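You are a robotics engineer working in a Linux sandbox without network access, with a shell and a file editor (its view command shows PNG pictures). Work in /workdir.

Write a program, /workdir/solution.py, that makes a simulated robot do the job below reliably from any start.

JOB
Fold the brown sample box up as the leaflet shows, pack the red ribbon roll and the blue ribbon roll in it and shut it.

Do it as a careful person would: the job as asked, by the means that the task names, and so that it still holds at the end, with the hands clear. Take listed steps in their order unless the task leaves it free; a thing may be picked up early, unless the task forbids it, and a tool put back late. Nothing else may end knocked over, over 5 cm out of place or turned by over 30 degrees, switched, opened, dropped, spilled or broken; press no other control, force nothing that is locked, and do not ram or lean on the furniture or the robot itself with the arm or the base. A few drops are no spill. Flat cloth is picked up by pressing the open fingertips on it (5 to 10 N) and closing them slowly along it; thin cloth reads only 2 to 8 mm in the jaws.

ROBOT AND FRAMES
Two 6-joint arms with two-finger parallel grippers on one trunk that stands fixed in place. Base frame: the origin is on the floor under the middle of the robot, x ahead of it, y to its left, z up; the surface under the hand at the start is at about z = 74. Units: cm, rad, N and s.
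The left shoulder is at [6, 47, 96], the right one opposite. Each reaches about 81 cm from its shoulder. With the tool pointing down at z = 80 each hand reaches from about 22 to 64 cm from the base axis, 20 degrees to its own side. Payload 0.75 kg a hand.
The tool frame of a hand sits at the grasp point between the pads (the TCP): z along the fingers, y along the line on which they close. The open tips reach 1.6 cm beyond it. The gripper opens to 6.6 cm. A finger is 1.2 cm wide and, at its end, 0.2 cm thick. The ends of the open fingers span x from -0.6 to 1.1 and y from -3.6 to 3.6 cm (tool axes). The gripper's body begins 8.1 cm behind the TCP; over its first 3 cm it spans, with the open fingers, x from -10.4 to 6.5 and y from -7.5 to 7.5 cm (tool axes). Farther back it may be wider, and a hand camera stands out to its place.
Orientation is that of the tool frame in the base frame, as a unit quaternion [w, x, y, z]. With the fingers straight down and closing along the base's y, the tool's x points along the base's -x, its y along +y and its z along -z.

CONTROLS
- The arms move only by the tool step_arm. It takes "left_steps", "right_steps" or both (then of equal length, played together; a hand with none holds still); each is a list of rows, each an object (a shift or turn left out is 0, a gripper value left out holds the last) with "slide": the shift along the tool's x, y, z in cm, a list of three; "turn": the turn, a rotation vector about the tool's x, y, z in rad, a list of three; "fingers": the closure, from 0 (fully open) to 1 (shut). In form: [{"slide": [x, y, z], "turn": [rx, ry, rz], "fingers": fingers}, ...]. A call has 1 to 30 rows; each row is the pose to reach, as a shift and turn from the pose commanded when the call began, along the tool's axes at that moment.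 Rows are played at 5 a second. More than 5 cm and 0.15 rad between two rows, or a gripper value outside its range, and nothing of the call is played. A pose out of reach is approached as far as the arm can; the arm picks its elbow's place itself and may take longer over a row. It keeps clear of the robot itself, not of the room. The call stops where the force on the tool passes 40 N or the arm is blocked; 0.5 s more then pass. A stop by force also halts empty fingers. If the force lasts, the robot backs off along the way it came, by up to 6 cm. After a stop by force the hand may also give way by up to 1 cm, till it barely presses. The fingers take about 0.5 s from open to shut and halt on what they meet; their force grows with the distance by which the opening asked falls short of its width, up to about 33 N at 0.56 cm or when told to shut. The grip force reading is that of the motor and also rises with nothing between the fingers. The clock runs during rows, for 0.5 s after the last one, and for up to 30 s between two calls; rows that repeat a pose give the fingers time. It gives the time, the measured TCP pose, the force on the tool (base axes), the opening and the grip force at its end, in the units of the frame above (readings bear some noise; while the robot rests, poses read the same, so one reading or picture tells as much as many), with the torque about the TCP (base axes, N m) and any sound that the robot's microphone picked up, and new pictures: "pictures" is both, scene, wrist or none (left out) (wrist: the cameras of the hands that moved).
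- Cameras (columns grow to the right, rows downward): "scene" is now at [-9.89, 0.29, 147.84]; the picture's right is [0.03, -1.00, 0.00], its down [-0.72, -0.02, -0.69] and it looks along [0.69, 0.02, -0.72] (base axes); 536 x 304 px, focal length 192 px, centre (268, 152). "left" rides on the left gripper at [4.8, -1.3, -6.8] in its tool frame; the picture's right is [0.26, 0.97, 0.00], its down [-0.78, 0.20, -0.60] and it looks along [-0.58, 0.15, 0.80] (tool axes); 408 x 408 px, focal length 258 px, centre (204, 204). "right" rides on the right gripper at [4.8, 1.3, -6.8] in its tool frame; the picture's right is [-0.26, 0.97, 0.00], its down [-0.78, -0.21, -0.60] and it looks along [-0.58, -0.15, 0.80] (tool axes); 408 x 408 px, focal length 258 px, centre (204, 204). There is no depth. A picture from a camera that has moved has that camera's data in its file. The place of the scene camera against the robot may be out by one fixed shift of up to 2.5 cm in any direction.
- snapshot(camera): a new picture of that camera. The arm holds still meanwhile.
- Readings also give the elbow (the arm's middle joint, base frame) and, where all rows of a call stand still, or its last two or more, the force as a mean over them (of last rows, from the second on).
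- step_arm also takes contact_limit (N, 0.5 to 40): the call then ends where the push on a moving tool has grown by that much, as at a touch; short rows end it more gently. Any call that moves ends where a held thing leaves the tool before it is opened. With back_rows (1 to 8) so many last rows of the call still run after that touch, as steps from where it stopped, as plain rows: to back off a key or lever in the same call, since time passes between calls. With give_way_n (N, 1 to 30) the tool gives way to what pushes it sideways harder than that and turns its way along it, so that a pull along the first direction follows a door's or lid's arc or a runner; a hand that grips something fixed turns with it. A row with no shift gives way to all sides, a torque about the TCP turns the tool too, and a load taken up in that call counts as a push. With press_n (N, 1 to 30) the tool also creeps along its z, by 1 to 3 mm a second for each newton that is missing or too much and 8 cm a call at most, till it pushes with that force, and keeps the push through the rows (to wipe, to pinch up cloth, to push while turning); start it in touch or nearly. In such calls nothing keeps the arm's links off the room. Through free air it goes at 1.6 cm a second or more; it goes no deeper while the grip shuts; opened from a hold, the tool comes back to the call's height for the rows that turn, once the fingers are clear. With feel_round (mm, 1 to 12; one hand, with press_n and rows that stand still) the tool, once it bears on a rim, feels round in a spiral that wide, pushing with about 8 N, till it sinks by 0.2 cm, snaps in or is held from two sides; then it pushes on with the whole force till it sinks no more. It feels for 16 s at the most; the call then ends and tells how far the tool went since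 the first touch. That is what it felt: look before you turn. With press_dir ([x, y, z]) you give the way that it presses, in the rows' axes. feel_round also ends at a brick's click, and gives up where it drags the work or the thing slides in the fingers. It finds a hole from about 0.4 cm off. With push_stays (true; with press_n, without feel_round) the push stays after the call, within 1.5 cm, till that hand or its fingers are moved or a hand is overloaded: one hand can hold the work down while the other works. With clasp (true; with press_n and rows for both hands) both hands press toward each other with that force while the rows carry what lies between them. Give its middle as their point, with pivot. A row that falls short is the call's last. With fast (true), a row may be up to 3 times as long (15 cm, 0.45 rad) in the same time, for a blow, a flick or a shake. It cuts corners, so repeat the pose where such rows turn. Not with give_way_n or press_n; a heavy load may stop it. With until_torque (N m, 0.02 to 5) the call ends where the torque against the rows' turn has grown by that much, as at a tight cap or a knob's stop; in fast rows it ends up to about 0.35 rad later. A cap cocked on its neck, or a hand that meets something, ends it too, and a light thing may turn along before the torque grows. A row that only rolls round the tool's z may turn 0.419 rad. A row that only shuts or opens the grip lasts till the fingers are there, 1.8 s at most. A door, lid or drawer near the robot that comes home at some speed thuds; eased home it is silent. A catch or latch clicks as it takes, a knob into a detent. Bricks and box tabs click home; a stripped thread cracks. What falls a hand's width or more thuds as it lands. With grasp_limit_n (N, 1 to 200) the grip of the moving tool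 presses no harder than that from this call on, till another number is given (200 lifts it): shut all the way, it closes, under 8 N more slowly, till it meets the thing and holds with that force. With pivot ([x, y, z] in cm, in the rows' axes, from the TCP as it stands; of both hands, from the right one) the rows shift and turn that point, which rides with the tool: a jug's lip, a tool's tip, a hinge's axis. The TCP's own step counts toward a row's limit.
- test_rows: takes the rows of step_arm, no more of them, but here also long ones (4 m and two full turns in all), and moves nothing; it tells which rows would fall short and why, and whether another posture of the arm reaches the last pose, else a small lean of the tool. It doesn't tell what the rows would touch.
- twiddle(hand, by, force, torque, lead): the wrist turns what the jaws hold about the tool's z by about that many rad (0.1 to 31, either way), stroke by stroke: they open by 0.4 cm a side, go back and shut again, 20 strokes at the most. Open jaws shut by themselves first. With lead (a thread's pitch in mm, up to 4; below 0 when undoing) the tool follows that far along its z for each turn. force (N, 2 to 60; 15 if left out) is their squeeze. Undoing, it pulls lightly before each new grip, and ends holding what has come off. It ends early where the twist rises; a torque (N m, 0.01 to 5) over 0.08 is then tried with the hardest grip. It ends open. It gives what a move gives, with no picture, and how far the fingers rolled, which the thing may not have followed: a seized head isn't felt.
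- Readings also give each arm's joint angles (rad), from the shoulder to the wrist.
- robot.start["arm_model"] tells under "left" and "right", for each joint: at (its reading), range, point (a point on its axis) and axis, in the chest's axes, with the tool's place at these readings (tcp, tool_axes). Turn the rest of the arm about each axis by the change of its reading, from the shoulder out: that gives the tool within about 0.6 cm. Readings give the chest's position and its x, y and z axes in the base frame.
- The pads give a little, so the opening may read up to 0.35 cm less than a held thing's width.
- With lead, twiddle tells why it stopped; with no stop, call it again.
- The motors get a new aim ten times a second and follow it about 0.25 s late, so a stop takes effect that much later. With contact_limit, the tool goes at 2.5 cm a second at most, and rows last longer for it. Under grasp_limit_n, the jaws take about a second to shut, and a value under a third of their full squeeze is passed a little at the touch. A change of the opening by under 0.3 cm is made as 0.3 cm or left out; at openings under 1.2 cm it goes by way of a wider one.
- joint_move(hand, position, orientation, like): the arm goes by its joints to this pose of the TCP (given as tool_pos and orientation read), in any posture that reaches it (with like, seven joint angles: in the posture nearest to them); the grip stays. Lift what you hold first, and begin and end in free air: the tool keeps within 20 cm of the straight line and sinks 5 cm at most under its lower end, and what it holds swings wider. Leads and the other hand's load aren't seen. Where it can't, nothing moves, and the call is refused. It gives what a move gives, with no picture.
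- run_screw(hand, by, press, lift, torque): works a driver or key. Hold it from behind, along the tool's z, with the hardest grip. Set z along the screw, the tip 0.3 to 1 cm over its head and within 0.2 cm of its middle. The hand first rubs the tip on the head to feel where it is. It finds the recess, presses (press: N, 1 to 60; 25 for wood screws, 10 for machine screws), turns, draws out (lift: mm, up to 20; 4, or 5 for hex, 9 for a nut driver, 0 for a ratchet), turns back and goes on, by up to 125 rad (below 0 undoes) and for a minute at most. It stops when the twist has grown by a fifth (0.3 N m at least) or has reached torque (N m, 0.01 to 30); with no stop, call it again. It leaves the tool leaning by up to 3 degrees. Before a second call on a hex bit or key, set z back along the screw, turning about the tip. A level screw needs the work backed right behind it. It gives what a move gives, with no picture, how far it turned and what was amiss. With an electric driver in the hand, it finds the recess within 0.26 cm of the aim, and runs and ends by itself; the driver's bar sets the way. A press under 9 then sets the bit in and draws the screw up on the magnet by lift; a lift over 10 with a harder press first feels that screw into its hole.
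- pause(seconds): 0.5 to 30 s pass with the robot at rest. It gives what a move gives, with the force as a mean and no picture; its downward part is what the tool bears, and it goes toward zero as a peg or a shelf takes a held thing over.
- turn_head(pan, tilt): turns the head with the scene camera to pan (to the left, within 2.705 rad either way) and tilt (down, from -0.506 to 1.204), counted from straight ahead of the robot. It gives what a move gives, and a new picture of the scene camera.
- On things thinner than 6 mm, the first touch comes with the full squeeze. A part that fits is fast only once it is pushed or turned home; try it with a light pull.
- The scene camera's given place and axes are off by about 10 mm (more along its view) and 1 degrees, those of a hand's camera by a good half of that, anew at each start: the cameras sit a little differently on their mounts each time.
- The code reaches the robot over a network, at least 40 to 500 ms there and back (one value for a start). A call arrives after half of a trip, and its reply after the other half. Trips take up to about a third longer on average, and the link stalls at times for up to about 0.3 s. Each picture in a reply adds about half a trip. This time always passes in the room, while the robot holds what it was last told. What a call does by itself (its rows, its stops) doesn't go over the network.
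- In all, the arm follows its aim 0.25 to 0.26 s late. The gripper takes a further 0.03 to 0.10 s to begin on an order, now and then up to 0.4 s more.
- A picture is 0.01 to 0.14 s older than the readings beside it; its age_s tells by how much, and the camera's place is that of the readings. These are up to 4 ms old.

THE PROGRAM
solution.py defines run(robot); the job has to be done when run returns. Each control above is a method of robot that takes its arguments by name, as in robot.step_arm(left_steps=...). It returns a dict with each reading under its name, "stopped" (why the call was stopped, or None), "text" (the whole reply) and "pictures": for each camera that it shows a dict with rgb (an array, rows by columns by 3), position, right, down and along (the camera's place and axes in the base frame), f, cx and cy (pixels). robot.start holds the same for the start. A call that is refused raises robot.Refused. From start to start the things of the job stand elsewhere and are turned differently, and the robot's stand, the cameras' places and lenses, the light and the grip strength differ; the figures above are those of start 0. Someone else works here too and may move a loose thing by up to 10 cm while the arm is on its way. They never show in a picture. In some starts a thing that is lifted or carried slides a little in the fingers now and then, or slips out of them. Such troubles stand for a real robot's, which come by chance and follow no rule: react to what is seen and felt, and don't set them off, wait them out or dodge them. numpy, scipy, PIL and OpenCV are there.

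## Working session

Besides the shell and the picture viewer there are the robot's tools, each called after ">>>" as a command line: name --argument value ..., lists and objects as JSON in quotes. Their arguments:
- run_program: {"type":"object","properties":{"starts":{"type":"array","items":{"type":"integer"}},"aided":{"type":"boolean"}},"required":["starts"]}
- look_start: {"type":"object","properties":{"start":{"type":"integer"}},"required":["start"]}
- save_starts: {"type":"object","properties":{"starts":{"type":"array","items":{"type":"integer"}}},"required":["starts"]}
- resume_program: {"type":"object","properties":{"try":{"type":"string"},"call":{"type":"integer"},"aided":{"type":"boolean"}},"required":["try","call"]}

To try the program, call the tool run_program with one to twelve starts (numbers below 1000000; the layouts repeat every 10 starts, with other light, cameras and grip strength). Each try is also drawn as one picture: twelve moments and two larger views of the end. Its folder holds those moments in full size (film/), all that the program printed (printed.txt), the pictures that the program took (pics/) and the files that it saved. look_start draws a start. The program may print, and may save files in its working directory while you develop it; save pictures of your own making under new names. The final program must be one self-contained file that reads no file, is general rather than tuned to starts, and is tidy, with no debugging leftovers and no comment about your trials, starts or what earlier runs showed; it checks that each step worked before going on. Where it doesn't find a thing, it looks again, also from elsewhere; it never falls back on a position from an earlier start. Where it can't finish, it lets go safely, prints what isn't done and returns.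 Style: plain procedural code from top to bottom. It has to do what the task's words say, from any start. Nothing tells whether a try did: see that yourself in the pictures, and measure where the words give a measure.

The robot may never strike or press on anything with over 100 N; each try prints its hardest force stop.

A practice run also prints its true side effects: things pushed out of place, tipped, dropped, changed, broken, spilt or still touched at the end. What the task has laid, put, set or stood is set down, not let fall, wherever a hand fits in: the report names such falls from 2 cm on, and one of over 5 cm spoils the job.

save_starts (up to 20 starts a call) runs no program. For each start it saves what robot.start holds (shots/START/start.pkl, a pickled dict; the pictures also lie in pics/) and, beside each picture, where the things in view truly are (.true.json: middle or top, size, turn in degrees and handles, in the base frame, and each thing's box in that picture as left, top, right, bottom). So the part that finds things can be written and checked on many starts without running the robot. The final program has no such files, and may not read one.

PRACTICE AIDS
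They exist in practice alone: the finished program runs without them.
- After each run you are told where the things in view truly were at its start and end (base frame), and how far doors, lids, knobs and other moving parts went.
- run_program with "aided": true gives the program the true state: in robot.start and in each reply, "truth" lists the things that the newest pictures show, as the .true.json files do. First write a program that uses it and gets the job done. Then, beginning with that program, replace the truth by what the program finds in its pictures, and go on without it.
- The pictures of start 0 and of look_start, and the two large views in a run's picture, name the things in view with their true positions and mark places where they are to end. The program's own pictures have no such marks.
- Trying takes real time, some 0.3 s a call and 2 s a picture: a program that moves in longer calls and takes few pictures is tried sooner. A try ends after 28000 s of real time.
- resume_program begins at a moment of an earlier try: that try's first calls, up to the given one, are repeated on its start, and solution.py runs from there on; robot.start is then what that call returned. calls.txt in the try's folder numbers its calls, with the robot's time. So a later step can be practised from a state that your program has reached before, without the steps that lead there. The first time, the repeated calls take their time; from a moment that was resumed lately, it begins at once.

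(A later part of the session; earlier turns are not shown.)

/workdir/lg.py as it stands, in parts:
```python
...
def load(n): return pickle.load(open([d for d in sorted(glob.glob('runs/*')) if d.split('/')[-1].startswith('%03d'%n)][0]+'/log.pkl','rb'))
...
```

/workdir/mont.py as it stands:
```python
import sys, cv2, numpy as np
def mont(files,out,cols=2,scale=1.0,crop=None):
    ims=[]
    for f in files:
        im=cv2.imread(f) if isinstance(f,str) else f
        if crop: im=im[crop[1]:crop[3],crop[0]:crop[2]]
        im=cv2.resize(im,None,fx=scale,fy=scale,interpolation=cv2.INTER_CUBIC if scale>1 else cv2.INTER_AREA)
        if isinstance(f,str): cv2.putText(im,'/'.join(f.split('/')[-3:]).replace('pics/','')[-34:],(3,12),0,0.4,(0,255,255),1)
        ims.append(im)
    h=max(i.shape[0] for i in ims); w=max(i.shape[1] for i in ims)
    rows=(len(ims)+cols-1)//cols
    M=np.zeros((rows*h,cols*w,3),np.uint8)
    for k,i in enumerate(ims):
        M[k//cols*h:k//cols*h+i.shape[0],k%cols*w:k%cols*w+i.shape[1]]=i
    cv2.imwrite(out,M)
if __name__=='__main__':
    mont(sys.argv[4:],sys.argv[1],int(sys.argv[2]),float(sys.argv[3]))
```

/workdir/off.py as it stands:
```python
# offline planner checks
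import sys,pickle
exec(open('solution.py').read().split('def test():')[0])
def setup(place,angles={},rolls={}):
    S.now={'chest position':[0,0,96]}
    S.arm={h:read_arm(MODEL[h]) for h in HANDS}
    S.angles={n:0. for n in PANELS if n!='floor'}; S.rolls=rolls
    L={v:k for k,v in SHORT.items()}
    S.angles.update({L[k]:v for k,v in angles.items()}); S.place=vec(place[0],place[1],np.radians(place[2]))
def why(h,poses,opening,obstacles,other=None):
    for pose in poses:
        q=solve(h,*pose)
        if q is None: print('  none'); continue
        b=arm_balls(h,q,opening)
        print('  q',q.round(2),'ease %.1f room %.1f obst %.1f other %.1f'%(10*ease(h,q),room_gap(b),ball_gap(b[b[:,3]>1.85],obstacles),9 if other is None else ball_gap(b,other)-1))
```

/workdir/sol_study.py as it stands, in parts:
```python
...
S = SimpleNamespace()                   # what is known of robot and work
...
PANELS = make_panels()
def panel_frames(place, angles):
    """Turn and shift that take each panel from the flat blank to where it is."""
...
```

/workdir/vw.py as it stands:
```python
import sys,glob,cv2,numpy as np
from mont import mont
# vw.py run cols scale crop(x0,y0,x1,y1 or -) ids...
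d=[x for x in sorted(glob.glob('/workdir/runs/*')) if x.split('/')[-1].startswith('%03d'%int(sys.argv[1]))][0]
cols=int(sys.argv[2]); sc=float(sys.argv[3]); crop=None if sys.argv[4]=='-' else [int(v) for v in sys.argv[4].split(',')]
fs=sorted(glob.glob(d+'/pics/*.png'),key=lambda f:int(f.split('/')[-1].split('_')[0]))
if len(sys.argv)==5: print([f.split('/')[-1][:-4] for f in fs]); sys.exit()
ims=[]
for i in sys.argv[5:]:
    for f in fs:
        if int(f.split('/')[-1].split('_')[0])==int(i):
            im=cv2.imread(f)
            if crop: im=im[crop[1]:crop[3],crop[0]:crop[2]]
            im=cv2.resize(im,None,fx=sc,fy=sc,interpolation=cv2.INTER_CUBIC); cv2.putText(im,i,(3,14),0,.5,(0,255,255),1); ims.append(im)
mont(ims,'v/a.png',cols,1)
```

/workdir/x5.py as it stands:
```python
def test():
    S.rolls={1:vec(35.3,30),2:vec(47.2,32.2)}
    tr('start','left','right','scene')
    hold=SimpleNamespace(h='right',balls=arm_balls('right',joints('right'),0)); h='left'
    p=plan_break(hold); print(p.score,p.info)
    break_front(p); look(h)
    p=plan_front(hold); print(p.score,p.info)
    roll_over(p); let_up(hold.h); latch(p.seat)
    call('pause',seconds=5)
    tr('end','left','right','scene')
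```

```bash
cd /workdir && python vw.py 63 4 .8 - ; python vw.py 47 4 .8 - | cut -c1-1500
```

```text
['1043_scene', '1044_left', '1045_right', '1046_scene', '1053_left', '1054_scene', '1055_right', '1056_scene', '1067_right', '1068_scene', '1072_right', '1073_scene', '1077_right', '1078_scene', '1080_right', '1081_scene', '1083_right', '1084_scene', '1086_right', '1087_scene', '1092_left', '1093_scene', '1106_left', '1107_scene', '1119_left', '1120_scene', '1121_left', '1127_right', '1128_scene', '1129_left', '1131_right', '1132_scene', '1133_left', '1135_right', '1136_scene', '1137_left', '1139_right', '1140_scene', '1141_left', '1143_right', '1144_scene', '1145_left', '1147_right', '1148_scene', '1149_left', '1151_right', '1152_scene', '1153_left', '1155_left', '1156_right', '1157_scene', '1160_left', '1161_scene', '1162_right', '1164_left', '1165_scene', '1166_right', '1168_left', '1169_scene', '1170_right', '1172_left', '1173_scene', '1174_right', '1176_left', '1177_scene', '1178_right', '1180_right', '1181_scene', '1182_left', '1184_right', '1185_scene', '1186_left', '1190_left', '1191_right', '1192_scene']
['402_scene', '403_right', '404_scene', '408_right', '409_scene', '411_right', '412_scene', '414_right', '415_scene', '417_right', '418_scene', '420_right', '421_scene', '423_right', '424_scene', '426_right', '427_scene', '429_right', '430_scene', '431_right', '432_scene', '438_right', '439_scene', '450_right', '451_scene', '457_right', '458_scene', '470_right', '471_scene', '482_left', '483_scene', '489_left', '490_scene', '501_left', '502_scene', '508_left', '509_scene', '514_left', '515_scene', '519_left', '520_scene', '527_left', '528_scene', '532_left', '533_scene', '546_left', '547_scene', '550_left', '551_scene', '553_left', '554_scene', '556_left', '557_scene',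 '561_left', '562_scene', '566_left', '567_scene', '571_left', '572_scene', '576_left', '577_scene', '579_left', '580_scene', '582_left', '583_scene', '589_left', '590_scene']
```

```bash
cd /workdir && python vw.py 47 3 1 - 438 457 489 508 532 589
```

```text
(no output)
```

View /workdir/v/a.png

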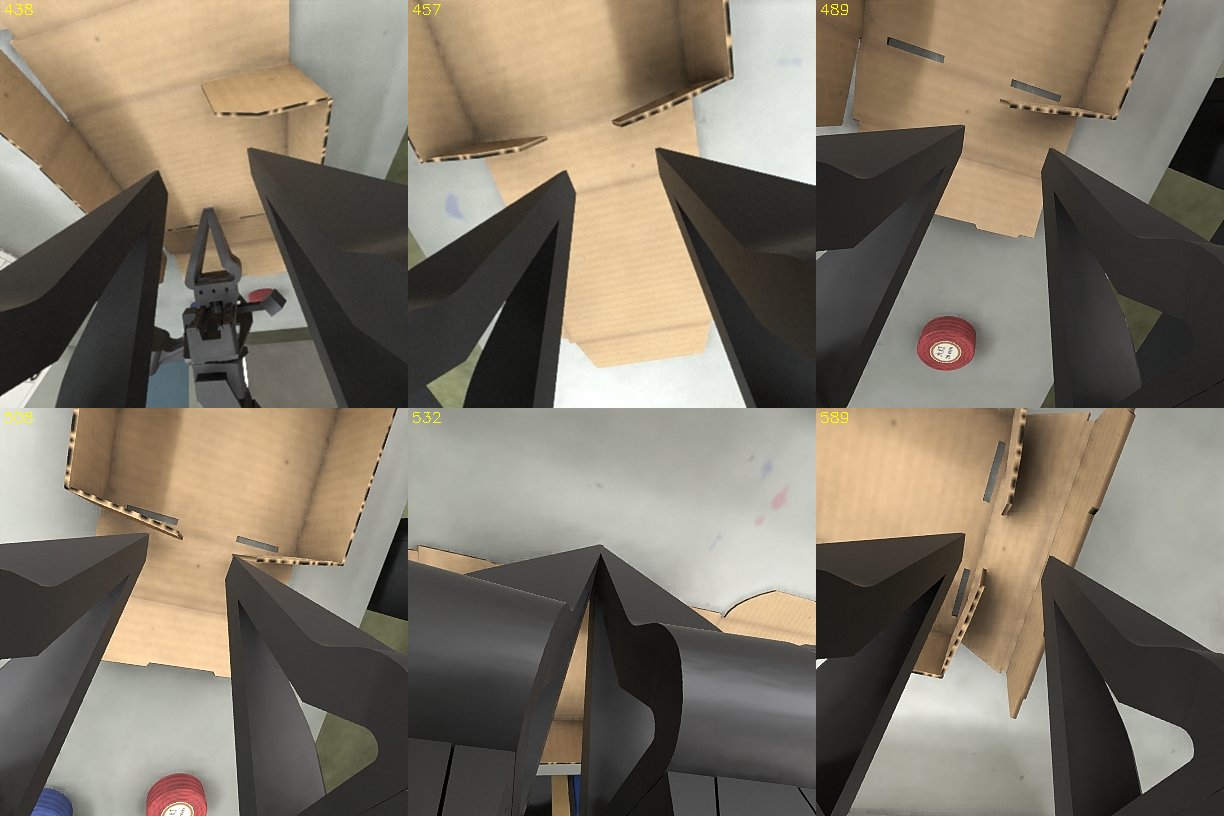

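```bash
cd /workdir && cat > top3.py <<'EOF'
import pickle,cv2,json,glob,numpy as np
from mont import mont
ims=[]
for s in range(10):
    st=pickle.load(open(f'shots/{s}/start.pkl','rb')); p=st['pictures']['scene']
    T=json.load(open(glob.glob(f'shots/{s}/**/*scene.true.json',recursive=True)[0]))
    T=T if isinstance(T,list) else T.get('things',T)
    print(s,st['chest position'],np.round(p['position'],1),round(p['f']),st.get('head pan, tilt'),[(t['name'][:12],t.get('centre')) for t in T if not t['name'].startswith('brown sample box ')])
    im=cv2.resize(p['rgb'][40:230,90:450,::-1],None,fx=1.15,fy=1.15,interpolation=cv2.INTER_CUBIC); cv2.putText(im,str(s),(3,14),0,.5,(0,255,255),1); ims.append(im)
mont(ims,'v/a.png',3,1)
EOF
python top3.py | cut -c1-330
```

```text
0 [0.02, 0.01, 96.01] [ -9.9   0.3 147.8] 192 [0.026, 0.806] [('brown sample', [32.7, -18.6, 74.1]), ('ribbon roll', [52.2, 0.3, 74.9]), ('ribbon roll', [56.9, -10.1, 74.9])]
1 [0.01, 0.01, 95.98] [-10.8   0.3 146.7] 193 [0.03, 0.915] [('brown sample', [45.9, 3.9, 74.1]), ('ribbon roll', [35.3, 30.0, 74.9]), ('ribbon roll', [47.2, 32.2, 74.9]), ('loom cam', [45.8, -99.5, 74.6])]
2 [0.01, 0.0, 96.0] [-11.5   5.2 147.5] 184 [0.511, 0.84] [('brown sample', [46.4, 2.5, 74.1]), ('ribbon roll', [32.7, 29.4, 74.9]), ('ribbon roll', [57.8, 28.4, 74.9])]
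3 [0.0, -0.01, 96.0] [-11.2  -0.6 146.3] 213 [-0.063, 0.962] [('brown sample', [41.5, 4.2, 74.1]), ('ribbon roll', [35.3, 28.0, 74.9]), ('ribbon roll', [50.6, 28.4, 74.9])]
4 [-0.0, 0.0, 95.99] [-13.2   4.6 145.6] 247 [0.553, 1.033] [('brown sample', [43.5, 1.9, 74.1]), ('ribbon roll', [35.5, 33.8, 74.9]), ('ribbon roll', [50.9, 31.0, 74.9])]
5 [-0.01, -0.02, 96.0] [-10.3  -1.1 147.4] 248 [-0.105, 0.852] [('brown sample', [46.3, -1.5, 74.1]), ('ribbon roll', [42.6, 33.1, 74.9]), ('ribbon roll', [51.7, 28.6, 74.9])]
6 [-0.02, 0.01, 96.0] [-12.4  -2.5 145.5] 212 [-0.291, 1.047] [('brown sample', [41.6, -20.1, 74.1]), ('ribbon roll', [46.8, 2.8, 74.9]), ('ribbon roll', [61.0, -5.5, 74.9]), ('box leaflet', [61.7, -45.5, 87.3])]
7 [-0.0, 0.01, 95.99] [-12.2   0.4 145.4] 238 [0.045, 1.063] [('brown sample', [44.5, -2.0, 74.1]), ('ribbon roll', [39.6, 32.3, 74.9]), ('ribbon roll', [56.7, 32.9, 74.9])]
8 [-0.01, 0.01, 96.01] [-12.    4.9 146.8] 212 [0.51, 0.906] [('brown sample', [41.0, 6.5, 74.1]), ('ribbon roll', [36.6, 31.9, 74.9]), ('ribbon roll', [45.5, 30.8, 74.9])]
9 [0.01, 0.0, 96.02] [-12.7   5.6 146.5] 192 [0.607, 0.934] [('brown sample', [39.8, 1.6, 74.1]), ('ribbon roll', [46.2, 28.6, 74.9]), ('ribbon roll', [58.6, 27.8, 74.9])]
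```

View /workdir/v/a.png

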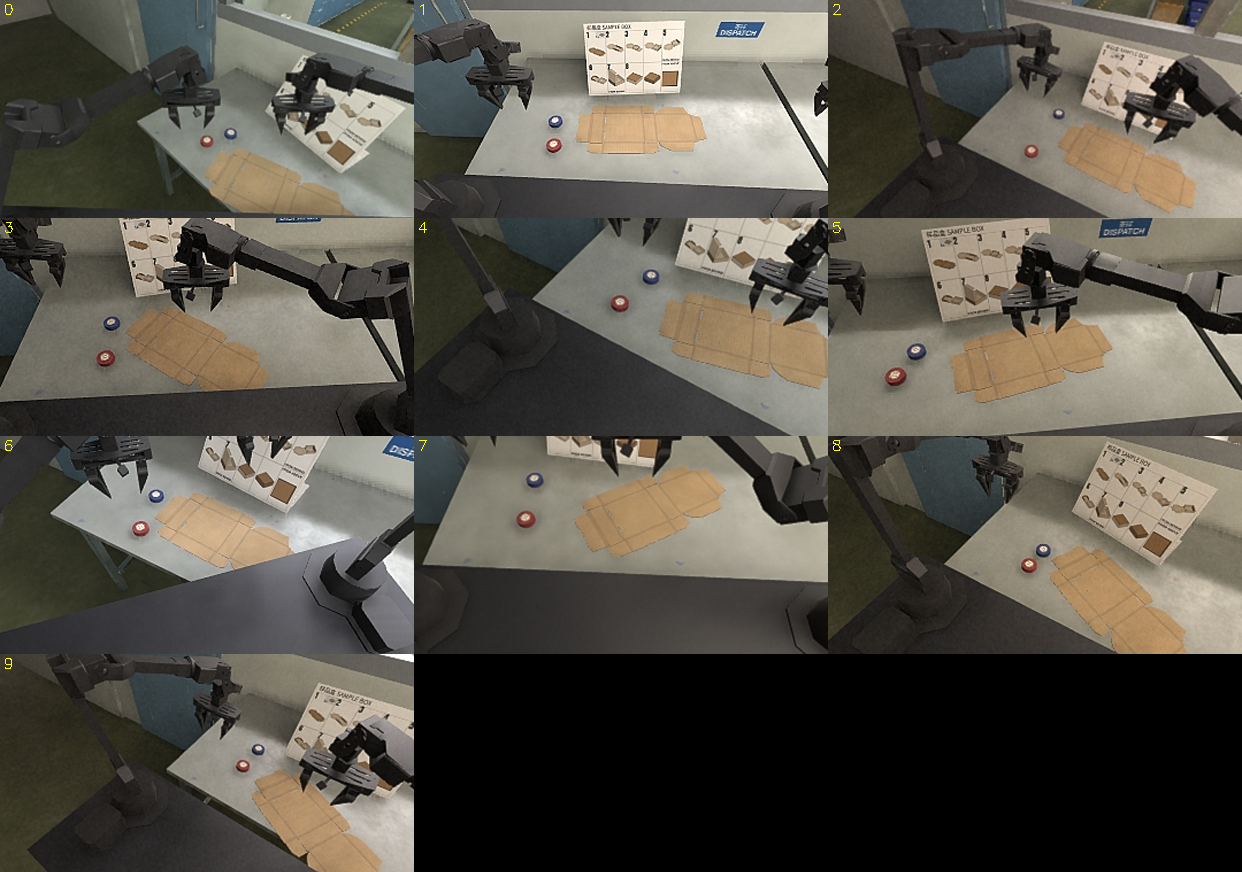

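```bash
cd /workdir
cat > cs.py <<'EOF'
from off import *
import json,glob
for s in range(20):
    st=pickle.load(open(f'shots/{s}/start.pkl','rb')); out=[]
    T=json.load(open(glob.glob(f'shots/{s}/**/*scene.true.json',recursive=True)[0])); b=[t for t in T if t['name']=='brown sample box'][0]
    setup((*b['centre'][:2],b['yaw']))
    for cam,p in st['pictures'].items():
        R=np.array([p['right'],p['down'],p['along']]).T; m=np.zeros(p['rgb'].shape[:2],np.uint8)
        for n,(Rp,pp) in panel_frames(S.place,S.angles).items():
            c=(PANELS[n].outline@Rp.T+pp-p['position'])@R
            if c[:,2].min()>1: cv2.fillConvexPoly(m,(c[:,:2]/c[:,2:]*p['f']+(p['cx'],p['cy'])).astype(np.int32),1)
        k=np.ones((13,13) if cam=='scene' else (41,41),np.uint8); im=p['rgb'].astype(float); L=im.sum(2); ch=(im[...,0]-im[...,2])/(L+30); rg=(im[...,0]-im[...,1])/(L+30)
        inner=(cv2.erode(m,k)>0)&(L>230); d=cv2.dilate(m,k); ring=(cv2.dilate(d,k)>0)&(d==0)&(L>270)
        f=lambda a,w:'%.2f..%.2f'%tuple(np.percentile(a[w],(10,90)))
        if inner.sum()>100 and ring.sum()>100: out.append('%s card %s rg %.2f L%d tab %s rg %.2f L%d'%(cam[0],f(ch,inner),np.median(rg[inner]),np.median(L[inner]),f(ch,ring),np.median(rg[ring]),np.median(L[ring])))
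    print(s,' | '.join(out))
EOF
python cs.py
```

```text
Traceback (most recent call last):
  File "/workdir/cs.py", line 5, in <module>
    T=json.load(open(glob.glob(f'shots/{s}/**/*scene.true.json',recursive=True)[0])); b=[t for t in T if t['name']=='brown sample box'][0]
                                                                                                         ~^^^^^^^^
TypeError: string indices must be integers, not 'str'
```

```bash
cd /workdir && ls && wc -l lib.py motion.py box.py steps.py front.py lid.py pack.py hook.py x5.py
```

```text
an.py
ba.py
box.py
cal.py
cs.py
dev.py
e1.py
e2.py
e3.py
e4.py
e5.py
e6.py
e7.py
fing.py
front.py
hook.py
k1.py
lg.py
lib.py
lid.py
mk.sh
mont.py
motion.py
o1.py
o2.py
o3.py
o4.py
o5.py
off.py
pack.py
pics
runs
shots
sol_study.py
solution.py
st1.txt
st2.txt
start0
steps.py
study.py
t1.py
top.py
top2.py
top3.py
tpl.pkl
tru.py
v
vw.py
x1.py
x2.py
x3.py
x4.py
x5.py
x6.py
x7.py
  155 lib.py
  145 motion.py
   99 box.py
  225 steps.py
  264 front.py
   86 lid.py
   51 pack.py
   53 hook.py
   10 x5.py
 1088 total
```

```bash
cd /workdir && cat lib.py motion.py
```

```text
import re
from types import SimpleNamespace

import cv2
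import numpy as np
from scipy.optimize import least_squares
from scipy.spatial.transform import Rotation

HANDS = ('left', 'right')
OTHER = {'left': 'right', 'right': 'left'}
MIRROR = {'left': -1, 'right': 1}
TABLE = 74.0
UP = np.array([0., 0., 1.])
TIP = np.array([.39, 0., 1.6])          # midway between the fingertips, tool frame
FULL_GAP = 6.6
SAG = np.radians([.3, .16, .17, .3, .3, 0])         # give of each joint per N m
DRAG = np.radians([.22, .75, .55, .3, .3, .35])     # lag of each joint from friction
S = SimpleNamespace()                   # what is known of robot and work


class GiveUp(Exception):
    pass


# ---------------------------------------------------------------- geometry

def vec(*a):
    return np.array(a, float)


def unit(v):
    return v / np.linalg.norm(v)


def rot(v):
    return cv2.Rodrigues(np.asarray(v, float))[0]


def rotvec(R):
    return Rotation.from_matrix(R).as_rotvec()


def about(axis, degrees):
    return rot(np.asarray(axis, float) * np.radians(degrees))


def rz(a):
    c, s = np.cos(a), np.sin(a)
    return np.array([[c, -s, 0], [s, c, 0], [0, 0, 1]])


def ry(a):
    c, s = np.cos(a), np.sin(a)
    return np.array([[c, 0, s], [0, 1, 0], [-s, 0, c]])


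def frame(z, y):
    """Tool orientation with the fingers along z, closing along y."""
    z = unit(np.asarray(z, float))
    y = unit(y - z * (y @ z))
    return np.array([np.cross(y, z), y, z]).T


# ---------------------------------------------------------------- arm model

def read_arm(model):
    point, at = np.array(model['point']), model['at']
    upper, fore = point[3] - point[1], point[5] - point[3]
    radial = np.cross(model['axis'][1], UP)
    return SimpleNamespace(
        shoulder=point[1] + np.round(S.now['chest position']),
        upper=np.linalg.norm(upper), fore=np.linalg.norm(fore),
        hand=np.linalg.norm(model['tcp'] - point[5]),
        bend=np.arctan2(upper @ radial, upper[2]) - at[1],
        limits=np.delete(model['range'], 2, 0), offset=np.zeros(6), gap=FULL_GAP)


def chain(h, q):
    """TCP, orientation, and a point on each joint's axis with that axis."""
    arm, s = S.arm[h], MIRROR[h]
    waist = rz(s * q[0])
    fore = waist @ ry(q[1] + q[2])
    rolled = fore @ rz(s * q[3])
    R = rolled @ ry(q[4]) @ rz(s * q[5])
    elbow = arm.shoulder + arm.upper * (waist @ ry(q[1] + arm.bend))[:, 2]
    wrist = elbow + arm.fore * fore[:, 2]
    points = np.array([arm.shoulder, arm.shoulder, elbow, wrist, wrist, wrist])
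    axes = np.array([s * UP, waist[:, 1], waist[:, 1], s * fore[:, 2], rolled[:, 1], s * R[:, 2]])
    return wrist + arm.hand * R[:, 2], R, points, axes


def solve(h, tip, R):
    """Joint angles that put the fingertips there, or None if too far."""
    arm, s = S.arm[h], MIRROR[h]
    w = tip - R @ TIP - arm.hand * R[:, 2] - arm.shoulder
    d = np.linalg.norm(w)
    if not 8 < d < arm.upper + arm.fore:
        return None
    azimuth, line = np.arctan2(w[1], w[0]), np.arccos(w[2] / d)
    a1 = line - np.arccos((d * d + arm.upper ** 2 - arm.fore ** 2) / (2 * d * arm.upper))
    a2 = line + np.arccos((d * d + arm.fore ** 2 - arm.upper ** 2) / (2 * d * arm.fore))
    m = (rz(azimuth) @ ry(a2)).T @ R
    return vec(s * azimuth, a1 - arm.bend, a2 - a1 + arm.bend, s * np.arctan2(m[1, 2], m[0, 2]),
               np.arccos(np.clip(m[2, 2], -1, 1)), s * np.arctan2(m[2, 1], -m[2, 0]))


def ease(h, q):
    """How far (rad) the posture is from a joint's end, a stretched elbow or a straight wrist."""
    if q is None:
        return -1.
    low, high = S.arm[h].limits.T
    return min((q - low).min(), (high - q).min(), (q[2] - .3) / 2, q[4] - .2)


def weight_torque(h, q):
    p, R, points, axes = chain(h, q)
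    masses = ((.8, .3 * points[1] + .7 * points[2], 1), (.32, .75 * points[2] + .25 * points[3], 2),
              (.41, .22 * points[2] + .78 * points[3], 3), (.12, points[4], 4),
              (.55, p - 11 * R[:, 2] - 1.5 * R[:, 0], 5))
    torque = np.zeros(6)
    for mass, centre, last in masses:
        moment = np.cross(centre - points[:last + 1], -.0981 * mass * UP)
        torque[:last + 1] += (moment * axes[:last + 1]).sum(1)
    return torque


def hand_balls(gap):
    """The hand as balls (x, y, z, radius) in the tool frame."""
    balls = [(0, y, -9.8, 1.9) for y in (-6, -4, -2, 0, 2, 4, 6)]
    balls += [(0, 0, z, 3.3) for z in (-13, -16.5, -20)]
    balls += [(-4.5, 0, -12, 2.6), (-7.7, 0, -11, 3), (2.5, 0, -9.5, 2.2), (4.8, 0, -8.2, 2.5)]
    for s in (-1, 1):
        balls += [(x, s * (gap / 2 + y), z, r) for x, y, z, r in
                  ((.3, .5, -.2, 1), (.15, .8, -2, 1.55), (-.8, 1.3, -4.2, 1.6), (.8, 1.3, -4.2, 1.6),
                   (-1.4, 1.7, -6.8, 1.9), (1.1, 1.7, -6.8, 1.9))]
    return np.array(balls, float)


def arm_balls(h, q, gap):
    p, R, points, _ = chain(h, q)
    hand = hand_balls(gap)
    hand[:, :3] = hand[:, :3] @ R.T + p
    fore = [(*(points[3] + k * (points[2] - points[3])), 3) for k in (.15, .3, .45, .6)]
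    return np.vstack([hand, fore])


def ball_gap(a, b):
    return (np.linalg.norm(a[:, None, :3] - b[None, :, :3], axis=2) - a[:, None, 3] - b[None, :, 3]).min()


def room_gap(balls):
    """Clearance of a hand, fingers aside, from the table and from the robot's deck."""
    body = balls[balls[:, 3] > 1.85]
    deck = np.hypot(np.maximum(body[:, 0] - 18, 0), np.maximum(body[:, 2] - 83, 0))
    return (np.minimum(body[:, 2] - TABLE, deck) - body[:, 3]).min()


# ---------------------------------------------------------------- moving

def call(name, **arguments):
    reply = getattr(S.robot, name)(**arguments)
    if 't' in reply:
        S.now = reply
    return reply


def joints(h):
    return np.delete(S.now[h + '_joint angles'], 2)


def tips(h):
    """Where the fingertips are, and how the hand is turned."""
    p, R = chain(h, joints(h) + S.arm[h].offset)[:2]
    return p + R @ TIP, R


def gap(h):
    return S.now[h + '_finger_gap']


def push(h):
    return S.now[h + '_force'][2]


def take_stock(h):
    """Start afresh from the measured pose."""
    arm = S.arm[h]
    arm.q, arm.lag, arm.pose = joints(h), np.zeros(6), tips(h)
    arm.sent, arm.lead = chain(h, arm.q)[:2], np.zeros(3)


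def command(h, tip, R):
    """The pose to ask for so that the soft arm gets its fingertips there."""
    arm = S.arm[h]
    q = solve(h, tip, R)
    if q is None:
        raise GiveUp('a place is out of reach of the %s arm' % h)
    q = q - arm.offset
    arm.lag = np.clip(arm.lag + (q - arm.q) / .002, -1, 1)
    arm.q, arm.pose = q, (tip, R)
    return chain(h, q - SAG * weight_torque(h, q) + DRAG * arm.lag)[:2]


def goto(h, tip, R):
    """A move by the joints through free air."""
    arm = S.arm[h]
    first, sent = joints(h), command(h, tip, R)
    arm.lead = np.zeros(3)
    try:
        reply = call('joint_move', hand=h, position=sent[0].tolist(), like=np.insert(arm.q, 2, 0).tolist(),
                     orientation=np.roll(Rotation.from_matrix(sent[1]).as_quat(), 1).tolist())
    except S.robot.Refused:
        steps = np.linspace(first, arm.q, int(np.abs(arm.q - first).max() / .1) + 2)[1:-1]
        play(h, between(arm.sent, [chain(h, q)[:2] for q in steps] + [sent], 4, 8), None, 1)
        return
    arm.sent = sent
    if reply['stopped']:
        take_stock(h)


def between(start, way, step, degrees):
    poses, (p0, R0) = [], start
    for p, R in way:
        turn = rotvec(R0.T @ R)
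        n = int(max(np.linalg.norm(p - p0) / step, np.degrees(np.linalg.norm(turn)) / degrees) + .999) or 1
        poses += [(p0 + (p - p0) * k / n, R0 @ rot(turn * k / n)) for k in range(1, n + 1)]
        p0, R0 = p, R
    return poses


def play(h, poses, gaps, hold, press=0, **options):
    """Send commanded poses as rows; False if a force stopped them."""
    arm = S.arm[h]
    gaps = np.broadcast_to(arm.gap if gaps is None else gaps, len(poses))
    rows = list(zip(poses, gaps))
    rows += rows[-1:] * hold
    while rows:
        (p0, R0), part = arm.sent, rows[:30]
        steps = [{'slide': (R0.T @ (p - p0)).tolist(), 'turn': rotvec(R0.T @ R).tolist(),
                  'fingers': float(np.clip(1 - g / FULL_GAP, 0, 1))} for (p, R), g in part]
        if press:
            options.update(press_n=float(press), press_dir=(tips(h)[1].T @ -UP).tolist())
        stopped = call('step_arm', **{h + '_steps': steps}, **options)['stopped'] or ''
        row = re.search(r'row (\d+)', stopped)
        done = min(max(int(row[1]), 1), len(part)) if row else len(part)
        arm.sent, arm.gap = part[done - 1]
        rows = rows[done:]
        if stopped and 'left the tool' not in stopped:
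            take_stock(h)
            return False
    return True


def follow(h, way, step=3., degrees=6., gaps=None, hold=0, **options):
    """Take the fingertips through these poses."""
    poses = [command(h, *pose) for pose in between(S.arm[h].pose, way, step, degrees)]
    return play(h, poses, gaps, hold, **options)


def nudge(h, way=None, press=0, gaps=None, hold=0, **options):
    """Rows counted from the last aim, for work in touch; with press the force sets the height."""
    arm = S.arm[h]
    (tip0, R0), (p0, sent) = arm.pose, arm.sent
    way = way or [arm.pose]
    poses = [(p0 + sent @ R0.T @ (tip - tip0 - (R - R0) @ TIP), sent @ R0.T @ R) for tip, R in way]
    arm.pose = way[-1]
    return play(h, poses, gaps, hold, press, **options)


def swung(pose, point, axis, degrees):
    turn = about(axis, degrees)
    return point + turn @ (pose[0] - point), turn @ pose[1]


def swing(h, point, axis, degrees, step):
    n = int(abs(degrees) / step + .999) or 1
    return [swung(S.arm[h].pose, point, axis, degrees * k / n) for k in range(1, n + 1)]


def lift(h, rise, gaps=None):
    tip, R = S.arm[h].pose
    nudge(h, between((tip, R), [(tip + rise * UP, R)], 1.5, 6), gaps=gaps)
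    goto(h, *tips(h))


def drifting(poses, shift):
    return [(p + shift * (k + 1) / len(poses), R) for k, (p, R) in enumerate(poses)]


def slide(h, shift, press, rows=4, **options):
    return nudge(h, drifting([S.arm[h].pose] * rows, shift), press, **options)


def bear_down(h, force):
    """Touch down and press. The arm is drawn in meanwhile, or its give would shove the work away."""
    home = unit((S.arm[h].shoulder - tips(h)[0]) * (1, 1, 0))
    nudge(h, press=6, hold=7)
    steps = int((force - 6) / 9 + .999)
    for k in range(1, steps + 1):
        slide(h, home * .05 * (force - 6) / steps, 6 + (force - 6) * k / steps, 3, hold=1)
```

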